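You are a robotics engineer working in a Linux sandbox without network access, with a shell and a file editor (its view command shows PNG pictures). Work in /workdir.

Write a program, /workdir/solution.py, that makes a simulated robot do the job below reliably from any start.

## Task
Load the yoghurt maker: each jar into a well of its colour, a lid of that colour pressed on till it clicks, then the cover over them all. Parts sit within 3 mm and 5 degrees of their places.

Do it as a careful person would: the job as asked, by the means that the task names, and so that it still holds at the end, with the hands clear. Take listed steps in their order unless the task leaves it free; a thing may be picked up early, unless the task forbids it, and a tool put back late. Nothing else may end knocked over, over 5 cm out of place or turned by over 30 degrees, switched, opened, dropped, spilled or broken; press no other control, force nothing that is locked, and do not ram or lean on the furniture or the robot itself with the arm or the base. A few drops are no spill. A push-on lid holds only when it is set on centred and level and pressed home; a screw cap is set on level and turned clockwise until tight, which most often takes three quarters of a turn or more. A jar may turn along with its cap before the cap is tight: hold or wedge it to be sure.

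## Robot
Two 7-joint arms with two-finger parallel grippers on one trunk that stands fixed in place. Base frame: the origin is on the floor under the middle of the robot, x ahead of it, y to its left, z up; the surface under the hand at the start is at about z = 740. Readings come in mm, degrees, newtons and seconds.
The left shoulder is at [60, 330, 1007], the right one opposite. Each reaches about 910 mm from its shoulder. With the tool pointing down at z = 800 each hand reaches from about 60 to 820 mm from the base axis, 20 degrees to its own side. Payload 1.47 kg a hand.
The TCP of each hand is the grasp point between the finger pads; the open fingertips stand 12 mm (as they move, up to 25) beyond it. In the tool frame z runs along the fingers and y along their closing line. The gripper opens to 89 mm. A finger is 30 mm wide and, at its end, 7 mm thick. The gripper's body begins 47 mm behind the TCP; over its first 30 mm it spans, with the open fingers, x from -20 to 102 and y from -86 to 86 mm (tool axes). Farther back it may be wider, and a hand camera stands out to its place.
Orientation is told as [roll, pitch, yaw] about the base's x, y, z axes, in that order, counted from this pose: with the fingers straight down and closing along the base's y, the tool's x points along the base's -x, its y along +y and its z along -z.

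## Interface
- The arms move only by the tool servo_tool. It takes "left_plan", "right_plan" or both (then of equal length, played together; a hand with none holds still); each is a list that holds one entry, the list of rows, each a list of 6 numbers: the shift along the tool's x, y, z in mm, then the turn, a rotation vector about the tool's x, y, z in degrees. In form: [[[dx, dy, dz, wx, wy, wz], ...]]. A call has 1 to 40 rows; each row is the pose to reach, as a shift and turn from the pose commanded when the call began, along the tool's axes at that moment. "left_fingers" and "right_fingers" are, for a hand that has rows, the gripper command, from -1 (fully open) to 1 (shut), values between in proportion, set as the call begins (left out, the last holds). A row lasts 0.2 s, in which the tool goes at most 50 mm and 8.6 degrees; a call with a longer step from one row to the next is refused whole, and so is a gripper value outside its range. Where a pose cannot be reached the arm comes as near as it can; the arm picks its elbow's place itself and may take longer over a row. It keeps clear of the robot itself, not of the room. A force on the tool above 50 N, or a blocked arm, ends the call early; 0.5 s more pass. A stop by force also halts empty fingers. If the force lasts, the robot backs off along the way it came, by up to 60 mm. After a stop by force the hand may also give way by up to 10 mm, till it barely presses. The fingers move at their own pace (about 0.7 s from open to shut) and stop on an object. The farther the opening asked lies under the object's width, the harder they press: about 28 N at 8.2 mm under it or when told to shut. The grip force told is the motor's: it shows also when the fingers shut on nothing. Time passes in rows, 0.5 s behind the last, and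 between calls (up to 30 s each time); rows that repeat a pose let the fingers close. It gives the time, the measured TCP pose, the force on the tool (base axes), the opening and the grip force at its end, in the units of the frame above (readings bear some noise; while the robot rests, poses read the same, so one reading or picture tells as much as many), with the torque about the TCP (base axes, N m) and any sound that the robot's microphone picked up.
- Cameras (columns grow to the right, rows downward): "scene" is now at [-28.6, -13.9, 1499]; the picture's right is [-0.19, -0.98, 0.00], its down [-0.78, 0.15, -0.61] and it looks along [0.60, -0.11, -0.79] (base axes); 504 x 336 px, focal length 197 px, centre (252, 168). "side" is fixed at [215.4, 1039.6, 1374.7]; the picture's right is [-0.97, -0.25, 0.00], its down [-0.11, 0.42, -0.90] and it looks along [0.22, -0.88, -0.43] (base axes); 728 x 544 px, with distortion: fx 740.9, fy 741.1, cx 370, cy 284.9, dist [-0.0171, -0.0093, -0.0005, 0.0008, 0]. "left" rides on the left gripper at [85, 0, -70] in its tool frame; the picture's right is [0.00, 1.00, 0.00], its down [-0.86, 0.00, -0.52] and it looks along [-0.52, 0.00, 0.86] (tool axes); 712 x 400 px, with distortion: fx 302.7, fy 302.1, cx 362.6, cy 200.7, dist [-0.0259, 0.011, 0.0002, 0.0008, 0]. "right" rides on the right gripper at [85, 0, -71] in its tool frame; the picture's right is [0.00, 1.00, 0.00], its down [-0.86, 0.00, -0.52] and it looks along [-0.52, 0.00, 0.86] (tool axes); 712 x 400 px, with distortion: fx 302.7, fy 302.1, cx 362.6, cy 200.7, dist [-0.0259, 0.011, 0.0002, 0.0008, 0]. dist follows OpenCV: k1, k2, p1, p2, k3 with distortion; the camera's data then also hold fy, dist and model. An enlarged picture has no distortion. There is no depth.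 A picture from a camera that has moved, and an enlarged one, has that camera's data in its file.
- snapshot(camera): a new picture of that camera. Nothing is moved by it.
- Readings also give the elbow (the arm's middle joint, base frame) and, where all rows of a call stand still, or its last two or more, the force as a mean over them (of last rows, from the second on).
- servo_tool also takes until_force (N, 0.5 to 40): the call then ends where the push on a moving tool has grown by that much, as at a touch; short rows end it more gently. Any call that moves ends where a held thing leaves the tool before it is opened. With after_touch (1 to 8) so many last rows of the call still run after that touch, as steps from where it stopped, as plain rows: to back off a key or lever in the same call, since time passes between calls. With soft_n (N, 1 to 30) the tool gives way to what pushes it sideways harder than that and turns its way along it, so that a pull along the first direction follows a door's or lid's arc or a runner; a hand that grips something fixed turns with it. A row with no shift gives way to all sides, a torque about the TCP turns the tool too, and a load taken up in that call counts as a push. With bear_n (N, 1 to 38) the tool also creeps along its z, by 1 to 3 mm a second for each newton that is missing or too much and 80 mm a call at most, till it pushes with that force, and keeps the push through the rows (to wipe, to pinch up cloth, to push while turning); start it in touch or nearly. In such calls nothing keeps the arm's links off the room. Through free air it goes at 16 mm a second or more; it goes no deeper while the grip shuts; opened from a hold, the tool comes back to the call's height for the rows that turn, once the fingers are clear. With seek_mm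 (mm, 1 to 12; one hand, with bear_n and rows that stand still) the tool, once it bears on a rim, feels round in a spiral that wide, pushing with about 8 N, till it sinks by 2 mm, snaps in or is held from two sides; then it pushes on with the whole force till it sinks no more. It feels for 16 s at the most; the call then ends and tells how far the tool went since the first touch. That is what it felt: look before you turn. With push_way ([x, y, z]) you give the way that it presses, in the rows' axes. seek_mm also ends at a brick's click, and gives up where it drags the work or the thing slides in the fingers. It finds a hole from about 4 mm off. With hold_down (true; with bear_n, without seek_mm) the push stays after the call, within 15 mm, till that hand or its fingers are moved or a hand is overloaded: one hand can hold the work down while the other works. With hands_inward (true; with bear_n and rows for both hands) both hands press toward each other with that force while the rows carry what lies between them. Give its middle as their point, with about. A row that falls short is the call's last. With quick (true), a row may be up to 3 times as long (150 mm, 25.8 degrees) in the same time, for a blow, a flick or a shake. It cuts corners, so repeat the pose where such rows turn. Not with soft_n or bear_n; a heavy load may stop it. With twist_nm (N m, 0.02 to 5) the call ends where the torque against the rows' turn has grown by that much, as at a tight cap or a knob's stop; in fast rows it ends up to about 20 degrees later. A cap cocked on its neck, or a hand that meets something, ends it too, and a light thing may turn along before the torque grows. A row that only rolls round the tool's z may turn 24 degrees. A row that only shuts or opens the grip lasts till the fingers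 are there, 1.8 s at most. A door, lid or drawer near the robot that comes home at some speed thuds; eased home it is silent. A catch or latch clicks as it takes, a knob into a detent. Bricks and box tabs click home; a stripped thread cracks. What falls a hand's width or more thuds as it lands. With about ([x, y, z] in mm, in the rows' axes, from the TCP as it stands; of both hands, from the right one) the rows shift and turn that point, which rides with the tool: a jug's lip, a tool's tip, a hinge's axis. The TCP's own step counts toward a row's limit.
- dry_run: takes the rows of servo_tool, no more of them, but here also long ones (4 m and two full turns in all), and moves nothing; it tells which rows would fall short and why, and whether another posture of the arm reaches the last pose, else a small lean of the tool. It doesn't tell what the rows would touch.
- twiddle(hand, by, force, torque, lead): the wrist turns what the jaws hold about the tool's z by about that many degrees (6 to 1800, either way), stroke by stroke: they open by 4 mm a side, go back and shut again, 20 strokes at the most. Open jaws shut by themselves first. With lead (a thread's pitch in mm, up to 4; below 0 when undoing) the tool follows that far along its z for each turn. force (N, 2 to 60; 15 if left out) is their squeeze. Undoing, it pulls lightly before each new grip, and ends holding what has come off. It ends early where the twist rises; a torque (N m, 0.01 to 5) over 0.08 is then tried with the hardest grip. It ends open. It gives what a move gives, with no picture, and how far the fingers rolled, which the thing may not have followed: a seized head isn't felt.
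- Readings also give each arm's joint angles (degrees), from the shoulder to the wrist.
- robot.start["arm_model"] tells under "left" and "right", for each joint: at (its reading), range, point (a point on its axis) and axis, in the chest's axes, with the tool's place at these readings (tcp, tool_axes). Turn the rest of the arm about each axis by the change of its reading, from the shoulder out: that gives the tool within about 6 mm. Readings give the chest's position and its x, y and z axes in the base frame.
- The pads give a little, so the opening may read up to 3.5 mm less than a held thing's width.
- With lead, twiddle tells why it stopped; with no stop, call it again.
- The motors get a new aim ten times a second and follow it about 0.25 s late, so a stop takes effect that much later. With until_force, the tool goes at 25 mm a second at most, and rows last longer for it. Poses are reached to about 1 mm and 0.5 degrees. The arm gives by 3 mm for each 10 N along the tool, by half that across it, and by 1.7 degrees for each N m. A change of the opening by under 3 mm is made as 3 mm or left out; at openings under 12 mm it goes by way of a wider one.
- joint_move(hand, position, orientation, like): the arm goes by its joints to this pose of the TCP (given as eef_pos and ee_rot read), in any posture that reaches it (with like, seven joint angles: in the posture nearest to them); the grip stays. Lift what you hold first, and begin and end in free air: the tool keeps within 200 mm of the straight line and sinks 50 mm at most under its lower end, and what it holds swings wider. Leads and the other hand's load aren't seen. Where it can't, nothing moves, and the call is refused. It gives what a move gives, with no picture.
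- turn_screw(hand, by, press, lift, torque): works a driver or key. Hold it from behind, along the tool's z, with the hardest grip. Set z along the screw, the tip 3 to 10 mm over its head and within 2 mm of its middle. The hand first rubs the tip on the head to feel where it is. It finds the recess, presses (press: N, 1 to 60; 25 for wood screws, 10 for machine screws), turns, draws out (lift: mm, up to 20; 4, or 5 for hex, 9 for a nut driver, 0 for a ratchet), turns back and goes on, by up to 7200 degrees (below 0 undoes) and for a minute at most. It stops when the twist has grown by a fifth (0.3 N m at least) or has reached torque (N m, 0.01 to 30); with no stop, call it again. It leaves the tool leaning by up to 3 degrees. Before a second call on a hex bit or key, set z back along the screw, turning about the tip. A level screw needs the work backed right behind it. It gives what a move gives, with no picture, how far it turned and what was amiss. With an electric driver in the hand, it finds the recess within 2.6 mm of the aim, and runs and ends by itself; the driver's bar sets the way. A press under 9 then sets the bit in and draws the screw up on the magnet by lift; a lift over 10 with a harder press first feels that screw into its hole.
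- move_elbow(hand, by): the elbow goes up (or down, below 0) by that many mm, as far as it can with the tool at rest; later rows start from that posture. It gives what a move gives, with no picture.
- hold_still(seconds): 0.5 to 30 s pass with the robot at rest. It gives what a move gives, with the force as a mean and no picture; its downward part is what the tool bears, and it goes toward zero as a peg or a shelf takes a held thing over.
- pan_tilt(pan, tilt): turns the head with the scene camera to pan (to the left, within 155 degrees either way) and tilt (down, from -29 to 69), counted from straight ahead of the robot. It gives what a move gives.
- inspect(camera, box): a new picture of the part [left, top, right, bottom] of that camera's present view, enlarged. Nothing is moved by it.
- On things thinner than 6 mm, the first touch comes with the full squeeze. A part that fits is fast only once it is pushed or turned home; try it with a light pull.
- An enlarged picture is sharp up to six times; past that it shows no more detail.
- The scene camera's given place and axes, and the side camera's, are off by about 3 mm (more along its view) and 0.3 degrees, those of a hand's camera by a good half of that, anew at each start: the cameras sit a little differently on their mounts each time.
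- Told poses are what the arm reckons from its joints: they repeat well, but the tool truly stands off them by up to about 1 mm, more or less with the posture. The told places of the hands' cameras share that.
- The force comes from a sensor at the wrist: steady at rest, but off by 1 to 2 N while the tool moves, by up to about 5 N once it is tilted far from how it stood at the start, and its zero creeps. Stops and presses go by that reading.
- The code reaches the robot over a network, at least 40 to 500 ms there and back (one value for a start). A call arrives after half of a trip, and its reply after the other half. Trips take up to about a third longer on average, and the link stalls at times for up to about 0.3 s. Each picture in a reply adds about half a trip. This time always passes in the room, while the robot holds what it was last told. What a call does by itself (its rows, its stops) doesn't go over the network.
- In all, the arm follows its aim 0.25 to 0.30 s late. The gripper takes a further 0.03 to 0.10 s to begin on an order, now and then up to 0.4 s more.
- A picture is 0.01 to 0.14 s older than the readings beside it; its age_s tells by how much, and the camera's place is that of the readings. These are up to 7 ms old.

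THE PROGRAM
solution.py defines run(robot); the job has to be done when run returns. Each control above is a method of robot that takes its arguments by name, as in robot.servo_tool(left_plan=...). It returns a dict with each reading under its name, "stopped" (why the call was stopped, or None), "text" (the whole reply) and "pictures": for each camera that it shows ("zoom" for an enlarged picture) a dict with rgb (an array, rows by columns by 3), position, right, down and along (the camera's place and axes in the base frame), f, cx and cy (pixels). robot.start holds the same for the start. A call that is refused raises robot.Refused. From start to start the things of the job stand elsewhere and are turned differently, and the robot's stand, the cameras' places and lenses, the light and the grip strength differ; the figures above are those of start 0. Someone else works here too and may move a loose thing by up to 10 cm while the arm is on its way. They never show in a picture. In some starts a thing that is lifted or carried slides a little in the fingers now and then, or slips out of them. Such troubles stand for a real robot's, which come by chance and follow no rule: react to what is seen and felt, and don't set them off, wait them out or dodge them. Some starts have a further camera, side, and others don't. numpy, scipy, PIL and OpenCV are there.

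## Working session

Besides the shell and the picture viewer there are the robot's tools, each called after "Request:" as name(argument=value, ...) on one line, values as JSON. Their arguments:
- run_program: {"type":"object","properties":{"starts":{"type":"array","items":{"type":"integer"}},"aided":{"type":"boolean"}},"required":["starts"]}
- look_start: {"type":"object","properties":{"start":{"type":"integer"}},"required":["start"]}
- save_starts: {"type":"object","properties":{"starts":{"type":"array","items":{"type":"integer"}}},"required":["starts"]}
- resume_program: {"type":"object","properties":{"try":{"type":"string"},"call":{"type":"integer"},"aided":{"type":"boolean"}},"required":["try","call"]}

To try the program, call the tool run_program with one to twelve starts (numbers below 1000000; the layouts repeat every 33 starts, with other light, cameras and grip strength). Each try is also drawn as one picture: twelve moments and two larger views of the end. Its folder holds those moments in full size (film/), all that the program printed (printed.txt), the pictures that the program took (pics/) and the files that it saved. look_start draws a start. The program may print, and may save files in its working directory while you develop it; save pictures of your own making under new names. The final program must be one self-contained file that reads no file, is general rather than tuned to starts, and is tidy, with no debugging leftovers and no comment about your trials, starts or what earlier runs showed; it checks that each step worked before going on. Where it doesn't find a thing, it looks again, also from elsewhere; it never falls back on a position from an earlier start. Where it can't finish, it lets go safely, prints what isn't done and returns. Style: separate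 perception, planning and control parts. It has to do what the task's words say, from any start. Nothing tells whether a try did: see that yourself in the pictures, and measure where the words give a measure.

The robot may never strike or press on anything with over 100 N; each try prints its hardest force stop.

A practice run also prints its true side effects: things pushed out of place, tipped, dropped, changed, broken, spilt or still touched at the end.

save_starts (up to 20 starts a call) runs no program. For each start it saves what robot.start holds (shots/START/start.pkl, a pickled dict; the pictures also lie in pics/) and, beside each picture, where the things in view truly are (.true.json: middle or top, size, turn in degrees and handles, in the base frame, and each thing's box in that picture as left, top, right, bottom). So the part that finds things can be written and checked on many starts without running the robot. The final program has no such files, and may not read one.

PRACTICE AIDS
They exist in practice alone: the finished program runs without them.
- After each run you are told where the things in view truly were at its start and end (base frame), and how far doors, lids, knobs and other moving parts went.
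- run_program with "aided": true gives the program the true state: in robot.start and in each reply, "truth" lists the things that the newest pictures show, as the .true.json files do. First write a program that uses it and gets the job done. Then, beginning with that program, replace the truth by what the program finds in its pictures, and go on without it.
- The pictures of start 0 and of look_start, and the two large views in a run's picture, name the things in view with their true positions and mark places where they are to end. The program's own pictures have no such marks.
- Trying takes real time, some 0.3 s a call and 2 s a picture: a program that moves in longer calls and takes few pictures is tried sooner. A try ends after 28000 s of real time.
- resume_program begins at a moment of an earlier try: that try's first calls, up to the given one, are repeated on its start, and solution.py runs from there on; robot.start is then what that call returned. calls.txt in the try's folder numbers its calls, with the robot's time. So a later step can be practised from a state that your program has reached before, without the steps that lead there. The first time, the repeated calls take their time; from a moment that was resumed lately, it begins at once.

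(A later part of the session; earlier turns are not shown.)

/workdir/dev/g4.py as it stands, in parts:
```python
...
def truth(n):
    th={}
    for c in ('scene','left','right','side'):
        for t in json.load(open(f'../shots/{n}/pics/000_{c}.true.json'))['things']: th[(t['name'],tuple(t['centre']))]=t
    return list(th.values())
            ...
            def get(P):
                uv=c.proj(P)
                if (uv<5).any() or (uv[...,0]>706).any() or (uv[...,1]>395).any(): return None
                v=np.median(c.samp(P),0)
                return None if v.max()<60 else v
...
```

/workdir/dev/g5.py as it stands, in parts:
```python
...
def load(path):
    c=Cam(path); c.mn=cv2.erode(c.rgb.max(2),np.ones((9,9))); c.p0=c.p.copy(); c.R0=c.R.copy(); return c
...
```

```bash
mkdir -p /workdir/src; cd /workdir/src; df -h /workdir | tail -1
cat > 0_model.py <<'E'
"""Load the yoghurt maker: jars into the wells of their colour, lids on, cover over all.

The file has four parts: the model of the parts and the hand, perception (pictures to
positions), planning (positions to grasps and routes) and control (moves and their checks).
Lengths are in mm, angles in degrees, forces in N, all in the robot's base frame.
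"""
import functools
from dataclasses import dataclass, field

import cv2
import numpy as np
from scipy import ndimage
from scipy.spatial import ConvexHull
from scipy.spatial.transform import Rotation

# ======================================================================================
# Model: the parts, the hand and what is known of the table
# ======================================================================================

UP = np.array([0.0, 0.0, 1.0])
SIDES = ("left", "right")
COLOURS = ("red", "yellow", "blue")
NOMINAL_TABLE_Z = 740.0

# Heights count from a part's own underside.
JAR_R, JAR_H = 26.0, 64.0
LABEL_R, LABEL_LOW, LABEL_HIGH = 26.2, 18.5, 42.5
YOGHURT_R, YOGHURT_H = 22.0, 50.0
LID_R, LID_H = 28.0, 15.0
LID_SEAT = 53.3                      # a closed lid's underside over its jar's underside
COVER_R, COVER_H = 115.0, 87.0
KNOB_R, KNOB_H, KNOB_BEVEL = 16.0, 112.0, 3.5
MAKER_R, LEDGE_H = 118.0, 30.0       # the cover stands on the ledge
DECK_R, DECK_H = 110.0, 38.0         # the jars stand on the deck
WELLS, WELL_CIRCLE_R = 7, 75.6
RIM_INNER_R, RIM_OUTER_R, RIM_H = 27.3, 31.2, 50.0

RADIUS = {"jar": JAR_R, "lid": LID_R, "cover": COVER_R}
HEIGHT = {"jar": JAR_H, "lid": LID_H, "cover": KNOB_H}
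GRIP_WIDTH = {"jar": 2 * JAR_R, "lid": 2 * LID_R, "cover": 2 * KNOB_R}
APPROACH_GAP = {"jar": 13.0, "lid": 13.0, "cover": 20.0}   # opening beyond the grip width
RELEASE_GAP = 8.0

FULL_OPENING = 88.8
FINGER_HALF_WIDTH, FINGER_CORNER_R = 16.3, 4.0


def level(angle):
    """Horizontal unit vector(s) at that angle from the x axis."""
    a = np.radians(angle)
    return np.stack([np.cos(a), np.sin(a), np.zeros_like(a)], axis=-1)


def unit(v):
    return v / (np.linalg.norm(v, axis=-1, keepdims=True) + 1e-12)


def flat_distance(a, b):
    return np.linalg.norm(np.asarray(a)[..., :2] - np.asarray(b)[..., :2], axis=-1)


def attitude(heading, tilt):
    """Tool axes (as columns) with a level closing line.

    The camera's side of the hand faces `heading`; the fingers lean that way by `tilt`.
    """
    heading, tilt = np.broadcast_arrays(np.asarray(heading, float), np.radians(tilt))
    ahead, cos, sin = level(heading), np.cos(tilt)[..., None], np.sin(tilt)[..., None]
    x, z = cos * ahead + sin * UP, sin * ahead - cos * UP
    return np.stack([x, np.cross(z, x), z], axis=-1)


def fingertip(opening):
    """How far the fingertips stand beyond the TCP: the linkage extends them as they shut."""
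    across = 35.47 - (FULL_OPENING - opening) / 2
    return np.sqrt(55.0 ** 2 - across ** 2) - 29.95


def finger_boxes(opening):
    """The fingers and their linkage as boxes (low corner, high corner) in the tool frame."""
    pad, tip = opening / 2, fingertip(opening)
    parts = [(FINGER_HALF_WIDTH, pad, pad + 7, tip - 42, tip),
             (8.5, pad + 7, pad + 13, tip - 42, tip - 10),
             (18.0, pad - 3, pad + 21, tip - 56, tip - 42),
             (15.0, pad + 21, pad + 32, tip - 70, tip - 49),
             (15.0, pad + 32, pad + 42, tip - 78, tip - 59)]
    boxes = []
    for half, inner, outer, back, front in parts:
        boxes.append(((-half, inner, back), (half, outer, front)))
        boxes.append(((-half, -outer, back), (half, -inner, front)))
    return np.array(boxes)


@dataclass(eq=False)
class Part:
    """A jar, a lid or the cover. `base` is the middle of its underside."""
    kind: str
    colour: str
    base: np.ndarray
    times_staged: int = 0
    setbacks: int = 0

    def __str__(self):
        return f"{self.colour} {self.kind}".strip()

    def columns(self):
        """Upright cylinders (x, y, radius, bottom, top) that enclose it."""
        x, y, z = self.base
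        if self.kind == "cover":
            return [(x, y, COVER_R, z, z + COVER_H), (x, y, KNOB_R, z, z + KNOB_H)]
        return [(x, y, RADIUS[self.kind], z, z + HEIGHT[self.kind])]


@dataclass(eq=False)
class Seat:
    """A place in the maker for one part; `well` is None for the cover's."""
    kind: str
    colour: str
    well: int
    filled: bool = False
    offset: np.ndarray = field(default_factory=lambda: np.zeros(3))   # play in the well

    def __str__(self):
        return self.kind if self.well is None else f"{self.colour} {self.kind} of well {self.well}"


class Maker:
    def __init__(self, base, yaw, colours):
        self.base, self.yaw, self.colours = np.array(base, float), yaw, list(colours)
        self.seats = {kind: [Seat(kind, c, i) for i, c in enumerate(colours)]
                      for kind in ("jar", "lid")}
        self.seats["cover"] = [Seat("cover", "", None)]

    def well(self, index):
        """The middle of a well's floor."""
        return self.base + WELL_CIRCLE_R * level(self.yaw + index * 360 / WELLS) + DECK_H * UP

    def place(self, seat):
        """Where the underside of the part in that seat belongs."""
        if seat.kind == "cover":
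            return self.base + LEDGE_H * UP
        jar = self.well(seat.well) + self.seats["jar"][seat.well].offset
        return jar if seat.kind == "jar" else jar + LID_SEAT * UP

    def part_in(self, seat):
        return Part(seat.kind, seat.colour, self.place(seat))

    def vacant(self, kind):
        """Seats of that kind that can take a part now."""
        return [s for s in self.seats[kind] if not s.filled
                and (kind != "lid" or self.seats["jar"][s.well].filled)]

    def contents(self):
        return [self.part_in(s) for seats in self.seats.values() for s in seats if s.filled]

    def columns(self):
        x, y, z = self.base
        return [(x, y, MAKER_R, z, z + LEDGE_H), (x, y, DECK_R, z, z + RIM_H)]


@dataclass
class World:
    maker: Maker
    loose: list                      # parts that still lie about
    room: object = None              # the obstacles that aren't part of the job
    known_table: list = field(default_factory=list)   # spots where parts were seen standing

    @property
    def table_z(self):
        return self.maker.base[2]

    def columns(self, without=()):
        parts = [p for p in self.loose if p not in without] + self.maker.contents()
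        return np.array(self.maker.columns() + [c for p in parts for c in p.columns()])


class Room:
    """Heights of the furniture and other things round the job, and distances from them."""

    def __init__(self, corner, cell, heights, table_z):
        self.cell = cell
        self.origin = np.array([*corner, table_z])
        levels = table_z + cell * np.arange(int(450 / cell))
        free = levels > heights[..., None]
        self.heights = heights
        self.distance = (ndimage.distance_transform_edt(free).astype(np.float32) * cell
                         if not free.all() else np.full(free.shape, 1e3, np.float32))

    def clearance(self, points):
        index = np.moveaxis((points - self.origin) / self.cell, -1, 0)
        return ndimage.map_coordinates(self.distance, index, order=1, mode="nearest")
E
cat > 2_planning.py <<'E'


# ======================================================================================
# Planning: which part next, with which hand, held how, and along which way
# A pose is [x, y, z, heading, tilt] of the TCP, see attitude().
# ======================================================================================

TILTS = np.arange(-15.0, 56.0, 5.0)
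TURNS = np.arange(-110.0, 111.0, 5.0)          # headings, counted from the arm's own direction
MAX_TILT = {"jar": 55.0, "lid": 40.0, "cover": 45.0}
MAX_SEATING_TILT = {"jar": 35.0, "lid": 35.0, "cover": 45.0}
LIFT = {"jar": 85.0, "lid": 45.0, "cover": 120.0}   # rise over a spot that must be in reach
NO_WAY = 1000.0
STAGING_COST = 9.0
WRIST_R = 50.0


class Reach:
    """An arm's reach, from the lengths in the robot's own arm model."""

    def __init__(self, model, chest):
        points = np.array(model["point"])
        self.shoulder = points[0] + chest
        self.length = np.linalg.norm(points[3] - points[0]) + np.linalg.norm(points[4] - points[3])
        to_tcp = np.array(model["tcp"]) - points[4]
        self.tool = abs(to_tcp @ model["axis"][6])
        self.offset = np.sqrt(to_tcp @ to_tcp - self.tool ** 2)

    def wrist(self, tcp, axes):
        z = axes[..., 2]
        out = tcp - self.tool * z - self.shoulder
        across = out - (out * z).sum(-1, keepdims=True) * z
        return self.shoulder + out - self.offset * unit(across)

    def spare(self, tcp, axes):
        """How much farther the arm could stretch."""
        return self.length - np.linalg.norm(self.wrist(tcp, axes) - self.shoulder, axis=-1)

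    def direction(self, point):
        return np.degrees(np.arctan2(point[1] - self.shoulder[1], point[0] - self.shoulder[0]))


def box_points(low, high, spacing):
    """Points on a box's faces."""
    axes = [np.linspace(a, b, int(np.ceil((b - a) / spacing)) + 1) for a, b in zip(low, high)]
    grid = np.stack(np.meshgrid(*axes), axis=-1).reshape(-1, 3)
    return grid[(np.isclose(grid, low) | np.isclose(grid, high)).any(axis=1)]


@functools.lru_cache(maxsize=None)
def hand_points(opening, spacing):
    """Points on the hand's surface, in the tool frame."""
    boxes = [*finger_boxes(opening),
             ((-20, -45, -77), (20, 45, -47)), ((-30, -opening / 2 - 30, -92), (30, opening / 2 + 30, -77)),
             ((-38, -52, -150), (38, 52, -92)), ((-56, -17, -125), (-30, 17, -77)),
             ((-38, -38, -285), (38, 38, -150))]
    points = [box_points(low, high, spacing if i < 4 else max(spacing, 7 if i < 11 else 13))
              for i, (low, high) in enumerate(boxes)]
    camera = box_points((-14, -14, -14), (14, 14, 14), 7)
    points.append(Rotation.from_euler("y", -31, degrees=True).apply(camera) + (91.5, 0, -82))
    points.append(np.linspace((88, 0, -80), (38, 0, -111), 6))
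    return np.vstack(points)


def grasp_offset(kind, tilt):
    """Where the underside of a part lies in the tool frame when it is held at that tilt."""
    sin, cos = np.sin(np.radians(tilt)), np.cos(np.radians(tilt))
    along = float(np.clip(-tilt / 4.5, -8, 8))      # the part's axis crosses the fingertips here
    corner = ((FINGER_HALF_WIDTH - FINGER_CORNER_R) * abs(sin) + along * sin
              + FINGER_CORNER_R * (1 - cos))
    height = {"jar": 29.0, "lid": 2.2 + corner, "cover": COVER_H + 3.0 + corner}[kind]
    return np.array([along - height * sin, 0, fingertip(GRIP_WIDTH[kind]) + height * cos])


def holding_pose(base, offset, heading, tilt):
    """The pose that puts the point `offset` of the tool frame at `base`."""
    return np.array([*(base - attitude(heading, tilt) @ offset), heading, tilt])


def raised(pose, by):
    return pose + [0, 0, by, 0, 0]


def column_gaps(points, columns):
    """Distance of each point (rows) from each column (last axis); below 0 inside it."""
    out = np.hypot(points[..., 0, None] - columns[:, 0], points[..., 1, None] - columns[:, 1])
    out -= columns[:, 2]
    over = points[..., 2, None] - columns[:, 4]
    return np.where((out > 0) & (over > 0), np.hypot(out, over), np.maximum(out, over))


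def penalty(value, least, ample, weight):
    """0 where the value is ample, `weight` where it is the least allowed, NO_WAY under that."""
    return np.where(value < least, NO_WAY, weight * np.clip((ample - value) / (ample - least), 0, 1) ** 2)


class Stances:
    """The ways (tilt by heading) for one hand to hold a part at one spot, with their costs.

    `fixed` columns are always in the way; `others` only when cost() is told so.
    """

    def __init__(self, reach, room, kind, base, seating, fixed, others=(), barred=()):
        self.headings = reach.direction(base) + TURNS
        others = np.reshape(others, (-1, 5))
        columns = np.vstack([others, fixed])
        gaps = np.full((len(TILTS), len(TURNS), len(columns)), 15.0)
        self.own = np.full(gaps.shape[:2], NO_WAY)
        opening = GRIP_WIDTH[kind] + (RELEASE_GAP if seating else APPROACH_GAP[kind])
        limit = (MAX_SEATING_TILT if seating else MAX_TILT)[kind]
        for i, tilt in enumerate(TILTS[TILTS <= limit]):
            axes = attitude(self.headings, tilt)
            tcp = base - axes @ grasp_offset(kind, tilt)
            spare = np.minimum(reach.spare(tcp, axes), reach.spare(tcp + LIFT[kind] * UP, axes) + 4)
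            ok = np.flatnonzero(spare > 0)
            if not len(ok):
                continue
            axes, tcp = axes[ok], tcp[ok]
            wrist = reach.wrist(tcp, axes)
            coarse = hand_points(opening, 12) @ axes.transpose(0, 2, 1) + tcp[:, None]
            space = np.minimum(room.clearance(coarse).min(axis=1), room.clearance(wrist) - WRIST_R)
            self.own[i, ok] = (penalty(spare[ok], 10, 40, 4) + penalty(space, 5, 25, 12)
                               + (tilt / (25 if tilt > 0 else 10)) ** 2 + (TURNS[ok] / 80) ** 2)
            local = hand_points(opening, 4)
            height = tcp[0, 2] + local @ axes[0, 2]
            points = local @ axes.transpose(0, 2, 1) + tcp[:, None]
            for k, column in enumerate(columns):
                low = height < column[4] + 15
                extent = flat_distance(points[0, low], base).max() if low.any() else -1e3
                gap = column_gaps(wrist, column[None])[:, 0] - WRIST_R
                if flat_distance(column, base) < extent + column[2] + 15:
                    gap = np.minimum(gap, column_gaps(points[:, low], column[None]).min(axis=(1, 2)))
                gaps[i, ok, k] = np.minimum(gap, 15)
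        for point, heading, tilt in barred:
            if flat_distance(point, base) < 15:
                self.own[np.ix_(abs(TILTS - tilt) < 3, abs(self.headings - heading) < 13)] = NO_WAY
        self.gaps = gaps[..., :len(others)]
        self.fixed_gap = gaps[..., len(others):].min(axis=-1)

    def costs(self, present=()):
        gap = self.fixed_gap
        if np.any(present):
            gap = np.minimum(gap, self.gaps[..., present].min(axis=-1))
        return self.own + penalty(gap, 2.5, 10, 8)

    def heading(self, tilt_index, present=()):
        return self.headings[self.costs(present)[tilt_index].argmin()]


@dataclass
class Transfer:
    """One hand takes a part and sets it into `seat`, or down at `spot` to be taken anew."""
    side: str
    part: Part
    tilt: float
    pick_heading: float
    place_heading: float
    seat: Seat = None
    spot: np.ndarray = None


class Planner:
    def __init__(self, reaches):
        self.reaches = reaches
        self.barred = {side: [] for side in SIDES}

    def bar(self, side, point, heading, tilt):
        """Rule out a stance that the arm turned out not to manage."""
        self.barred[side].append((point.copy(), heading, tilt))

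    def stances(self, world, kind, base, seating, fixed, others=()):
        return {side: Stances(reach, world.room, kind, base, seating, fixed, others, self.barred[side])
                for side, reach in self.reaches.items()}

    def next_transfer(self, world, kind, parts):
        """The first step of the cheapest order in which to seat these parts, or None.

        Parts still lying about and parts already seated both hem the hand in, so the order
        matters; all orders are searched.
        """
        seats = world.maker.vacant(kind)
        places = [world.maker.part_in(seat) for seat in seats]
        fixed = world.columns(without=parts)
        others = [p.columns()[0] for p in parts + places]
        table = [self.stances(world, kind, p.base, p in places, fixed, others) for p in parts + places]
        count = len(parts)

        @functools.lru_cache(maxsize=None)
        def by_tilt(index, present):
            mask = np.array(present)
            return np.array([table[index][side].costs(mask).min(axis=1) for side in SIDES])

        def options(present):
            for i in np.flatnonzero(present[:count]):
                lifted = present[:i] + (False,) + present[i + 1:]
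                for j in range(count, len(present)):
                    if not present[j] and places[j - count].colour == parts[i].colour:
                        pick, place = by_tilt(i, lifted), by_tilt(j, lifted)
                        crowding = 0.1 * sum(present[:count])
                        staged = (pick.min() + place.min() + crowding
                                  + STAGING_COST * (1 + 3 * parts[i].times_staged))
                        rest = remaining(lifted[:j] + (True,) + lifted[j + 1:])
                        late = 2.0 * parts[i].setbacks * sum(lifted[:count])
                        for cost, direct in (((pick + place).min(), True), (staged, False)):
                            yield cost + rest + late, cost, i, j, lifted, direct

        @functools.lru_cache(maxsize=None)
        def remaining(present):
            return min((option[0] for option in options(present)), default=0.0)

        for _, cost, i, j, lifted, direct in sorted(options((True,) * count + (False,) * len(seats))):
            if cost >= NO_WAY:
                continue
            mask = np.array(lifted)
            if direct:
                total = by_tilt(i, lifted) + by_tilt(j, lifted)
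                hand, t = np.unravel_index(total.argmin(), total.shape)
                side = SIDES[hand]
                return Transfer(side, parts[i], TILTS[t], table[i][side].heading(t, mask),
                                table[j][side].heading(t, mask), seat=seats[j - count])
            transfer = self.staging(world, parts[i], table[i], mask, by_tilt(i, lifted), by_tilt(j, lifted))
            if transfer:
                return transfer
        return None

    def staging(self, world, part, pick_stances, mask, pick, place):
        """A transfer to a free spot of the table from which the part can then be seated."""
        fixed = world.columns(without=[part])
        best_cost, best = NO_WAY, None
        for spot in self.free_spots(world, part):
            stances = self.stances(world, part.kind, spot, False, fixed)
            there = np.array([stances[side].costs().min(axis=1) for side in SIDES])
            first = pick + there
            cost = first.min() + (there + place).min()
            if cost < best_cost:
                hand, t = np.unravel_index(first.argmin(), first.shape)
                side = SIDES[hand]
                best_cost, best = cost, Transfer(side, part, TILTS[t], pick_stances[side].heading(t, mask),
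                                                 stances[side].heading(t), spot=spot)
        return best

    def free_spots(self, world, part, most=10):
        """Roomy spots among those where parts have stood, the handiest for both arms first."""
        known = np.array(world.known_table)[:, :2]
        grid = np.mgrid[known[:, 0].min():known[:, 0].max():10, known[:, 1].min():known[:, 1].max():10]
        grid = grid.reshape(2, -1).T
        faces = ConvexHull(known).equations
        grid = grid[(grid @ faces[:, :2].T + faces[:, 2] < 0).all(axis=1)]
        spots = np.column_stack([grid, np.full(len(grid), world.table_z)])
        space = column_gaps(spots, world.columns(without=[part])).min(axis=1) - RADIUS[part.kind]
        far = np.max([flat_distance(spots, reach.shoulder) for reach in self.reaches.values()], axis=0)
        merit = np.minimum(space, 45) - 0.3 * np.maximum(far - 620, 0) - 0.02 * flat_distance(spots, part.base)
        chosen = []
        for index in np.argsort(-merit):
            if space[index] > 14 and all(flat_distance(spots[index], s) > 35 for s in chosen):
                chosen.append(spots[index])
                if len(chosen) == most:
                    break
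        return chosen

    def route(self, world, side, start, goal, opening, load=None):
        """Poses that lead from start to goal over everything: up, across and down, or None.

        `load` is (part, its underside in the tool frame) when the hand carries something.
        """
        reach = self.reaches[side]
        points = hand_points(round(opening), 12)
        if load:
            part, offset = load
            rim = RADIUS[part.kind] * level(np.arange(0, 360, 10.0)) @ attitude(0, start[4])
            points = np.vstack([points, offset + rim])
        columns = world.columns(without=[load[0]] if load else [])

        def survey(poses):
            axes = attitude(poses[:, 3], poses[:, 4])
            cloud = points @ axes.transpose(0, 2, 1) + poses[:, None, :3]
            wrist = reach.wrist(poses[:, :3], axes)
            over = np.minimum(column_gaps(cloud, columns).min(axis=(1, 2)), cloud[..., 2].min(axis=1) - world.table_z)
            space = np.minimum(world.room.clearance(cloud).min(axis=1), world.room.clearance(wrist) - WRIST_R)
            return over, space, reach.spare(poses[:, :3], axes)

        for pulled_in in (0, 80):
            for height in np.arange(min(start[2], goal[2]), world.table_z + 360, 8.0):
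                first, last = raised(start, max(height - start[2], 0)), raised(goal, max(height - goal[2], 0))
                middle = (first + last) / 2
                middle[:3] -= pulled_in * level(reach.direction(middle))
                over, space, spare = survey(np.vstack([np.linspace(first, middle, 14), np.linspace(middle, last, 14)]))
                if (over.min() > 16 and spare.min() > min(4, spare[0] - 1)
                        and space.min() > min(20, space[0] - 2, space[-1] - 2)):
                    return [first, middle, last, goal] if pulled_in else [first, last, goal]
        return None
E
cat > /workdir/dev/plan_test.py <<'E'
import sys,time,pickle,json
exec(open('/workdir/src/0_model.py').read()); exec(open('/workdir/src/2_planning.py').read())
sys.path.insert(0,'/workdir/dev')
import os; os.chdir('/workdir/dev')
from g4 import truth
COL={'blueberry':'blue','maple':'yellow','strawberry':'red'}
TB=pickle.load(open('table.pkl','rb'))
def fake_room(xe,ye):
    cell=5.; corner=(200,-750); X,Y=np.mgrid[200:1150:cell,-750:600:cell]; H=np.zeros_like(X)
    H[(X>xe+268)&(Y>ye+3)]=905
    card=(X>xe+410)&(X<xe+640)&(Y>ye-450)&(Y<ye-20); H[card]=740+(X[card]-xe-410)*1.2
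    return Room(corner,cell,H,740.)
def make(n):
    T=truth(n); s=pickle.load(open(f'../shots/{n}/start.pkl','rb'))
    M=[t for t in T if t['name']=='yoghurt maker'][0]
    maker=Maker([*M['centre'][:2],740],M['yaw']+270,['blue','yellow','red','yellow','blue','red','yellow'])
    loose=[]
    for t in T:
        k=t['name'].split(); 
        if k[-1]=='maker': continue
        loose.append(Part(k[-1],'' if k[-1]=='cover' else COL.get(k[0],k[0]),np.array([*t['centre'][:2],740.])))
    xe,ye=TB[n]; xe=30+50*round((xe-30)/50); ye=40+50*round((ye-40)/50)
    w=World(maker,loose,fake_room(xe,ye),[p.base.copy() for p in loose]+[maker.base])
    return w,Planner({h:Reach(s['arm_model'][h],np.array(s['chest position'])) for h in SIDES})
if __name__=='__main__':
  for n in map(int,sys.argv[1:]):
    w,P=make(n); t0=time.time(); out=[]
    for kind in ('jar','lid','cover'):
        while w.maker.vacant(kind):
            tr=P.next_transfer(w,kind,[p for p in w.loose if p.kind==kind])
            if tr is None: out.append('STUCK '+str([p.base[:2] for p in w.loose if p.kind==kind])); break
            dest=w.maker.place(tr.seat) if tr.seat else tr.spot
            off=grasp_offset(kind,tr.tilt)
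            r=P.route(w,tr.side,holding_pose(tr.part.base,off,tr.pick_heading,tr.tilt),holding_pose(dest,off,tr.place_heading,tr.tilt),GRIP_WIDTH[kind],(tr.part,off))
            out.append(f"{tr.side[0]}{tr.tilt:.0f}({tr.pick_heading:.0f},{tr.place_heading:.0f})>{tr.seat.well if tr.seat else 'S'}"+('' if r else 'NOROUTE'))
            if tr.seat: tr.seat.filled=True; w.loose.remove(tr.part)
            else: tr.part.base=tr.spot; tr.part.times_staged+=1
        out.append('|')
    print(n,w.maker.base[:2],f'{time.time()-t0:.0f}s',' '.join(out),flush=True)
E
cd /workdir/dev; export OMP_NUM_THREADS=1 OPENBLAS_NUM_THREADS=1; (python3 plan_test.py 0 5 13 20 21 > a.txt 2>&1 &  python3 plan_test.py 32 7 30 17 31 > b.txt 2>&1; wait); cat a.txt b.txt
```

```text
/dev/vda        252G  1.6G   80G   2% /
0 [ 580. -152.] 35s r0(57,11)>2 r0(39,14)>3 r0(40,54)>4 r0(34,14)>1 l5(-26,-37)>5 l-5(-60,-77)>0 r0(45,27)>6 | l0(-15,-77)>0 r0(-25,-51)>4 r0(4,49)>3 r0(40,11)>2 l10(-58,-49)>1 l0(-43,-32)>5 r0(54,27)>6 | r0(-9,19)>None |
5 [ 730. -190.] 25s r20(28,13)>4 r30(59,58)>3 r20(45,6)>2 r15(25,7)>1 l30(38,-41)>0 l35(-22,-33)>5 r10(35,38)>6 | r0(-5,23)>6 r5(34,6)>2 r10(46,-3)>5 r0(24,73)>0 r0(41,-28)>1 r30(-17,-37)>4 r25(6,58)>3 | r10(-13,12)>None |
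13 [730. -90.] 31s l25(-12,-38)>1 r25(32,20)>4 l20(-6,-27)>5 r25(39,56)>3 l50(49,-29)>S l25(30,-35)>0 r5(37,31)>6 r10(41,14)>2 | r5(45,26)>6 r0(-8,-24)>1 r20(52,-0)>5 l35(-44,-38)>4 r10(36,14)>2 r0(7,77)>0 r25(-7,56)>3 | r20(-3,20)>None |
20 [ 737. -139.] 22s r25(47,17)>4 r30(37,57)>3 r30(34,10)>2 l35(11,-40)>1 l35(43,-38)>0 l35(-20,-83)>6 l30(-10,0)>5 | r0(40,27)>6 r10(22,10)>2 r20(-16,1)>5 r0(32,77)>0 r0(10,-23)>1 r35(-19,-33)>4 r25(-3,57)>3 | r20(-7,16)>None |
21 [ 730. -140.] 30s r20(41,17)>4 r25(41,57)>3 l35(-21,-40)>1 l20(-17,-38)>0 l10(-7,-23)>S l30(42,-30)>5 r5(42,10)>2 r15(9,42)>6 | r0(1,22)>6 r15(36,1)>5 r35(-10,-33)>4 r5(41,10)>2 r0(28,73)>0 r0(12,-28)>1 r25(47,57)>3 | r15(-6,16)>None |
32 [ 680. -190.] 31s r15(33,14)>4 l25(-17,-35)>5 r0(31,19)>6 r25(24,59)>3 r5(47,6)>2 l45(65,-37)>S r0(9,29)>0 r0(38,-27)>1 | r0(37,6)>2 r0(37,4)>5 r0(-10,24)>6 r15(-22,-51)>4 r0(29,74)>0 r0(43,-27)>1 r5(4,54)>3 | r10(-13,13)>None |
7 [ 685. -208.] 30s r0(42,4)>2 r20(36,13)>4 r20(24,6)>1 l35(54,-44)>0 r10(47,57)>3 l25(-19,-36)>5 r0(28,32)>6 | r5(31,4)>2 r0(37,22)>6 r10(-7,52)>3 r0(34,2)>5 r15(24,-52)>4 r0(47,-24)>1 r0(-25,77)>0 | r0(-12,11)>None |
30 [730. -90.] 26s r35(38,20)>4 l20(-14,-27)>5 r25(49,56)>3 r30(46,14)>2 l25(30,-38)>1 l15(-6,-35)>0 r10(35,36)>6 | r5(-11,26)>6 r10(40,14)>2 r20(22,-0)>5 l35(-34,-38)>4 r0(13,-24)>1 r0(2,77)>0 r25(41,56)>3 | r35(-4,20)>None |
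17 [ 647. -256.] 28s r5(24,1)>1 r15(30,0)>2 r25(43,9)>4 r0(22,-1)>5 r0(33,54)>3 l35(28,-49)>0 r0(32,29)>6 | r0(27,0)>2 r0(-19,24)>6 r0(45,-24)>1 r0(-4,49)>3 r0(27,78)>0 r0(13,4)>5 r0(-34,-51)>4 | r5(-17,7)>None |
31 [ 630. -240.] 28s r10(22,10)>0 r0(28,31)>6 r0(40,-27)>1 r20(27,2)>2 r0(40,5)>3 r0(50,56)>4 r10(32,-4)>5 | r0(32,2)>2 r0(36,1)>5 r0(46,26)>6 r0(24,75)>0 r0(-28,-49)>4 r0(-17,50)>3 r0(0,-27)>1 | r0(-19,9)>None |
```

```bash
cd /workdir; ls; ls dev src runs; cat src/0_model.py
```

```text
dev
pics
runs
shots
solution.py
src
start0
dev:
a.txt
b.txt
ba0.pkl
base.py
cam.py
fcal.pkl
g1.py
g2.py
g3.py
g4.py
g5.py
g6.py
g7.py
m_a.jpg
m_b.jpg
m_c.jpg
m_s.jpg
mont.py
plan_test.py
survey.py
survey.txt
survey2.py
t.jpg
t2.jpg
table.pkl

runs:
003_start5
004_start0
005_start0
006_start0
007_start0

src:
0_model.py
2_planning.py
"""Load the yoghurt maker: jars into the wells of their colour, lids on, cover over all.

The file has four parts: the model of the parts and the hand, perception (pictures to
positions), planning (positions to grasps and routes) and control (moves and their checks).
Lengths are in mm, angles in degrees, forces in N, all in the robot's base frame.
"""
import functools
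from dataclasses import dataclass, field

import cv2
import numpy as np
from scipy import ndimage
from scipy.spatial import ConvexHull
from scipy.spatial.transform import Rotation

# ======================================================================================
# Model: the parts, the hand and what is known of the table
# ======================================================================================

UP = np.array([0.0, 0.0, 1.0])
SIDES = ("left", "right")
COLOURS = ("red", "yellow", "blue")
NOMINAL_TABLE_Z = 740.0

# Heights count from a part's own underside.
JAR_R, JAR_H = 26.0, 64.0
LABEL_R, LABEL_LOW, LABEL_HIGH = 26.2, 18.5, 42.5
YOGHURT_R, YOGHURT_H = 22.0, 50.0
LID_R, LID_H = 28.0, 15.0
LID_SEAT = 53.3                      # a closed lid's underside over its jar's underside
COVER_R, COVER_H = 115.0, 87.0
KNOB_R, KNOB_H, KNOB_BEVEL = 16.0, 112.0, 3.5
MAKER_R, LEDGE_H = 118.0, 30.0       # the cover stands on the ledge
DECK_R, DECK_H = 110.0, 38.0         # the jars stand on the deck
WELLS, WELL_CIRCLE_R = 7, 75.6
RIM_INNER_R, RIM_OUTER_R, RIM_H = 27.3, 31.2, 50.0

RADIUS = {"jar": JAR_R, "lid": LID_R, "cover": COVER_R}
HEIGHT = {"jar": JAR_H, "lid": LID_H, "cover": KNOB_H}
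GRIP_WIDTH = {"jar": 2 * JAR_R, "lid": 2 * LID_R, "cover": 2 * KNOB_R}
APPROACH_GAP = {"jar": 13.0, "lid": 13.0, "cover": 20.0}   # opening beyond the grip width
RELEASE_GAP = 8.0

FULL_OPENING = 88.8
FINGER_HALF_WIDTH, FINGER_CORNER_R = 16.3, 4.0


def level(angle):
    """Horizontal unit vector(s) at that angle from the x axis."""
    a = np.radians(angle)
    return np.stack([np.cos(a), np.sin(a), np.zeros_like(a)], axis=-1)


def unit(v):
    return v / (np.linalg.norm(v, axis=-1, keepdims=True) + 1e-12)


def flat_distance(a, b):
    return np.linalg.norm(np.asarray(a)[..., :2] - np.asarray(b)[..., :2], axis=-1)


def attitude(heading, tilt):
    """Tool axes (as columns) with a level closing line.

    The camera's side of the hand faces `heading`; the fingers lean that way by `tilt`.
    """
    heading, tilt = np.broadcast_arrays(np.asarray(heading, float), np.radians(tilt))
    ahead, cos, sin = level(heading), np.cos(tilt)[..., None], np.sin(tilt)[..., None]
    x, z = cos * ahead + sin * UP, sin * ahead - cos * UP
    return np.stack([x, np.cross(z, x), z], axis=-1)


def fingertip(opening):
    """How far the fingertips stand beyond the TCP: the linkage extends them as they shut."""
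    across = 35.47 - (FULL_OPENING - opening) / 2
    return np.sqrt(55.0 ** 2 - across ** 2) - 29.95


def finger_boxes(opening):
    """The fingers and their linkage as boxes (low corner, high corner) in the tool frame."""
    pad, tip = opening / 2, fingertip(opening)
    parts = [(FINGER_HALF_WIDTH, pad, pad + 7, tip - 42, tip),
             (8.5, pad + 7, pad + 13, tip - 42, tip - 10),
             (18.0, pad - 3, pad + 21, tip - 56, tip - 42),
             (15.0, pad + 21, pad + 32, tip - 70, tip - 49),
             (15.0, pad + 32, pad + 42, tip - 78, tip - 59)]
    boxes = []
    for half, inner, outer, back, front in parts:
        boxes.append(((-half, inner, back), (half, outer, front)))
        boxes.append(((-half, -outer, back), (half, -inner, front)))
    return np.array(boxes)


@dataclass(eq=False)
class Part:
    """A jar, a lid or the cover. `base` is the middle of its underside."""
    kind: str
    colour: str
    base: np.ndarray
    times_staged: int = 0
    setbacks: int = 0

    def __str__(self):
        return f"{self.colour} {self.kind}".strip()

    def columns(self):
        """Upright cylinders (x, y, radius, bottom, top) that enclose it."""
        x, y, z = self.base
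        if self.kind == "cover":
            return [(x, y, COVER_R, z, z + COVER_H), (x, y, KNOB_R, z, z + KNOB_H)]
        return [(x, y, RADIUS[self.kind], z, z + HEIGHT[self.kind])]


@dataclass(eq=False)
class Seat:
    """A place in the maker for one part; `well` is None for the cover's."""
    kind: str
    colour: str
    well: int
    filled: bool = False
    offset: np.ndarray = field(default_factory=lambda: np.zeros(3))   # play in the well

    def __str__(self):
        return self.kind if self.well is None else f"{self.colour} {self.kind} of well {self.well}"


class Maker:
    def __init__(self, base, yaw, colours):
        self.base, self.yaw, self.colours = np.array(base, float), yaw, list(colours)
        self.seats = {kind: [Seat(kind, c, i) for i, c in enumerate(colours)]
                      for kind in ("jar", "lid")}
        self.seats["cover"] = [Seat("cover", "", None)]

    def well(self, index):
        """The middle of a well's floor."""
        return self.base + WELL_CIRCLE_R * level(self.yaw + index * 360 / WELLS) + DECK_H * UP

    def place(self, seat):
        """Where the underside of the part in that seat belongs."""
        if seat.kind == "cover":
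            return self.base + LEDGE_H * UP
        jar = self.well(seat.well) + self.seats["jar"][seat.well].offset
        return jar if seat.kind == "jar" else jar + LID_SEAT * UP

    def part_in(self, seat):
        return Part(seat.kind, seat.colour, self.place(seat))

    def vacant(self, kind):
        """Seats of that kind that can take a part now."""
        return [s for s in self.seats[kind] if not s.filled
                and (kind != "lid" or self.seats["jar"][s.well].filled)]

    def contents(self):
        return [self.part_in(s) for seats in self.seats.values() for s in seats if s.filled]

    def columns(self):
        x, y, z = self.base
        return [(x, y, MAKER_R, z, z + LEDGE_H), (x, y, DECK_R, z, z + RIM_H)]


@dataclass
class World:
    maker: Maker
    loose: list                      # parts that still lie about
    room: object = None              # the obstacles that aren't part of the job
    known_table: list = field(default_factory=list)   # spots where parts were seen standing

    @property
    def table_z(self):
        return self.maker.base[2]

    def columns(self, without=()):
        parts = [p for p in self.loose if p not in without] + self.maker.contents()
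        return np.array(self.maker.columns() + [c for p in parts for c in p.columns()])


class Room:
    """Heights of the furniture and other things round the job, and distances from them."""

    def __init__(self, corner, cell, heights, table_z):
        self.cell = cell
        self.origin = np.array([*corner, table_z])
        levels = table_z + cell * np.arange(int(450 / cell))
        free = levels > heights[..., None]
        self.heights = heights
        self.distance = (ndimage.distance_transform_edt(free).astype(np.float32) * cell
                         if not free.all() else np.full(free.shape, 1e3, np.float32))

    def clearance(self, points):
        index = np.moveaxis((points - self.origin) / self.cell, -1, 0)
        return ndimage.map_coordinates(self.distance, index, order=1, mode="nearest")
```

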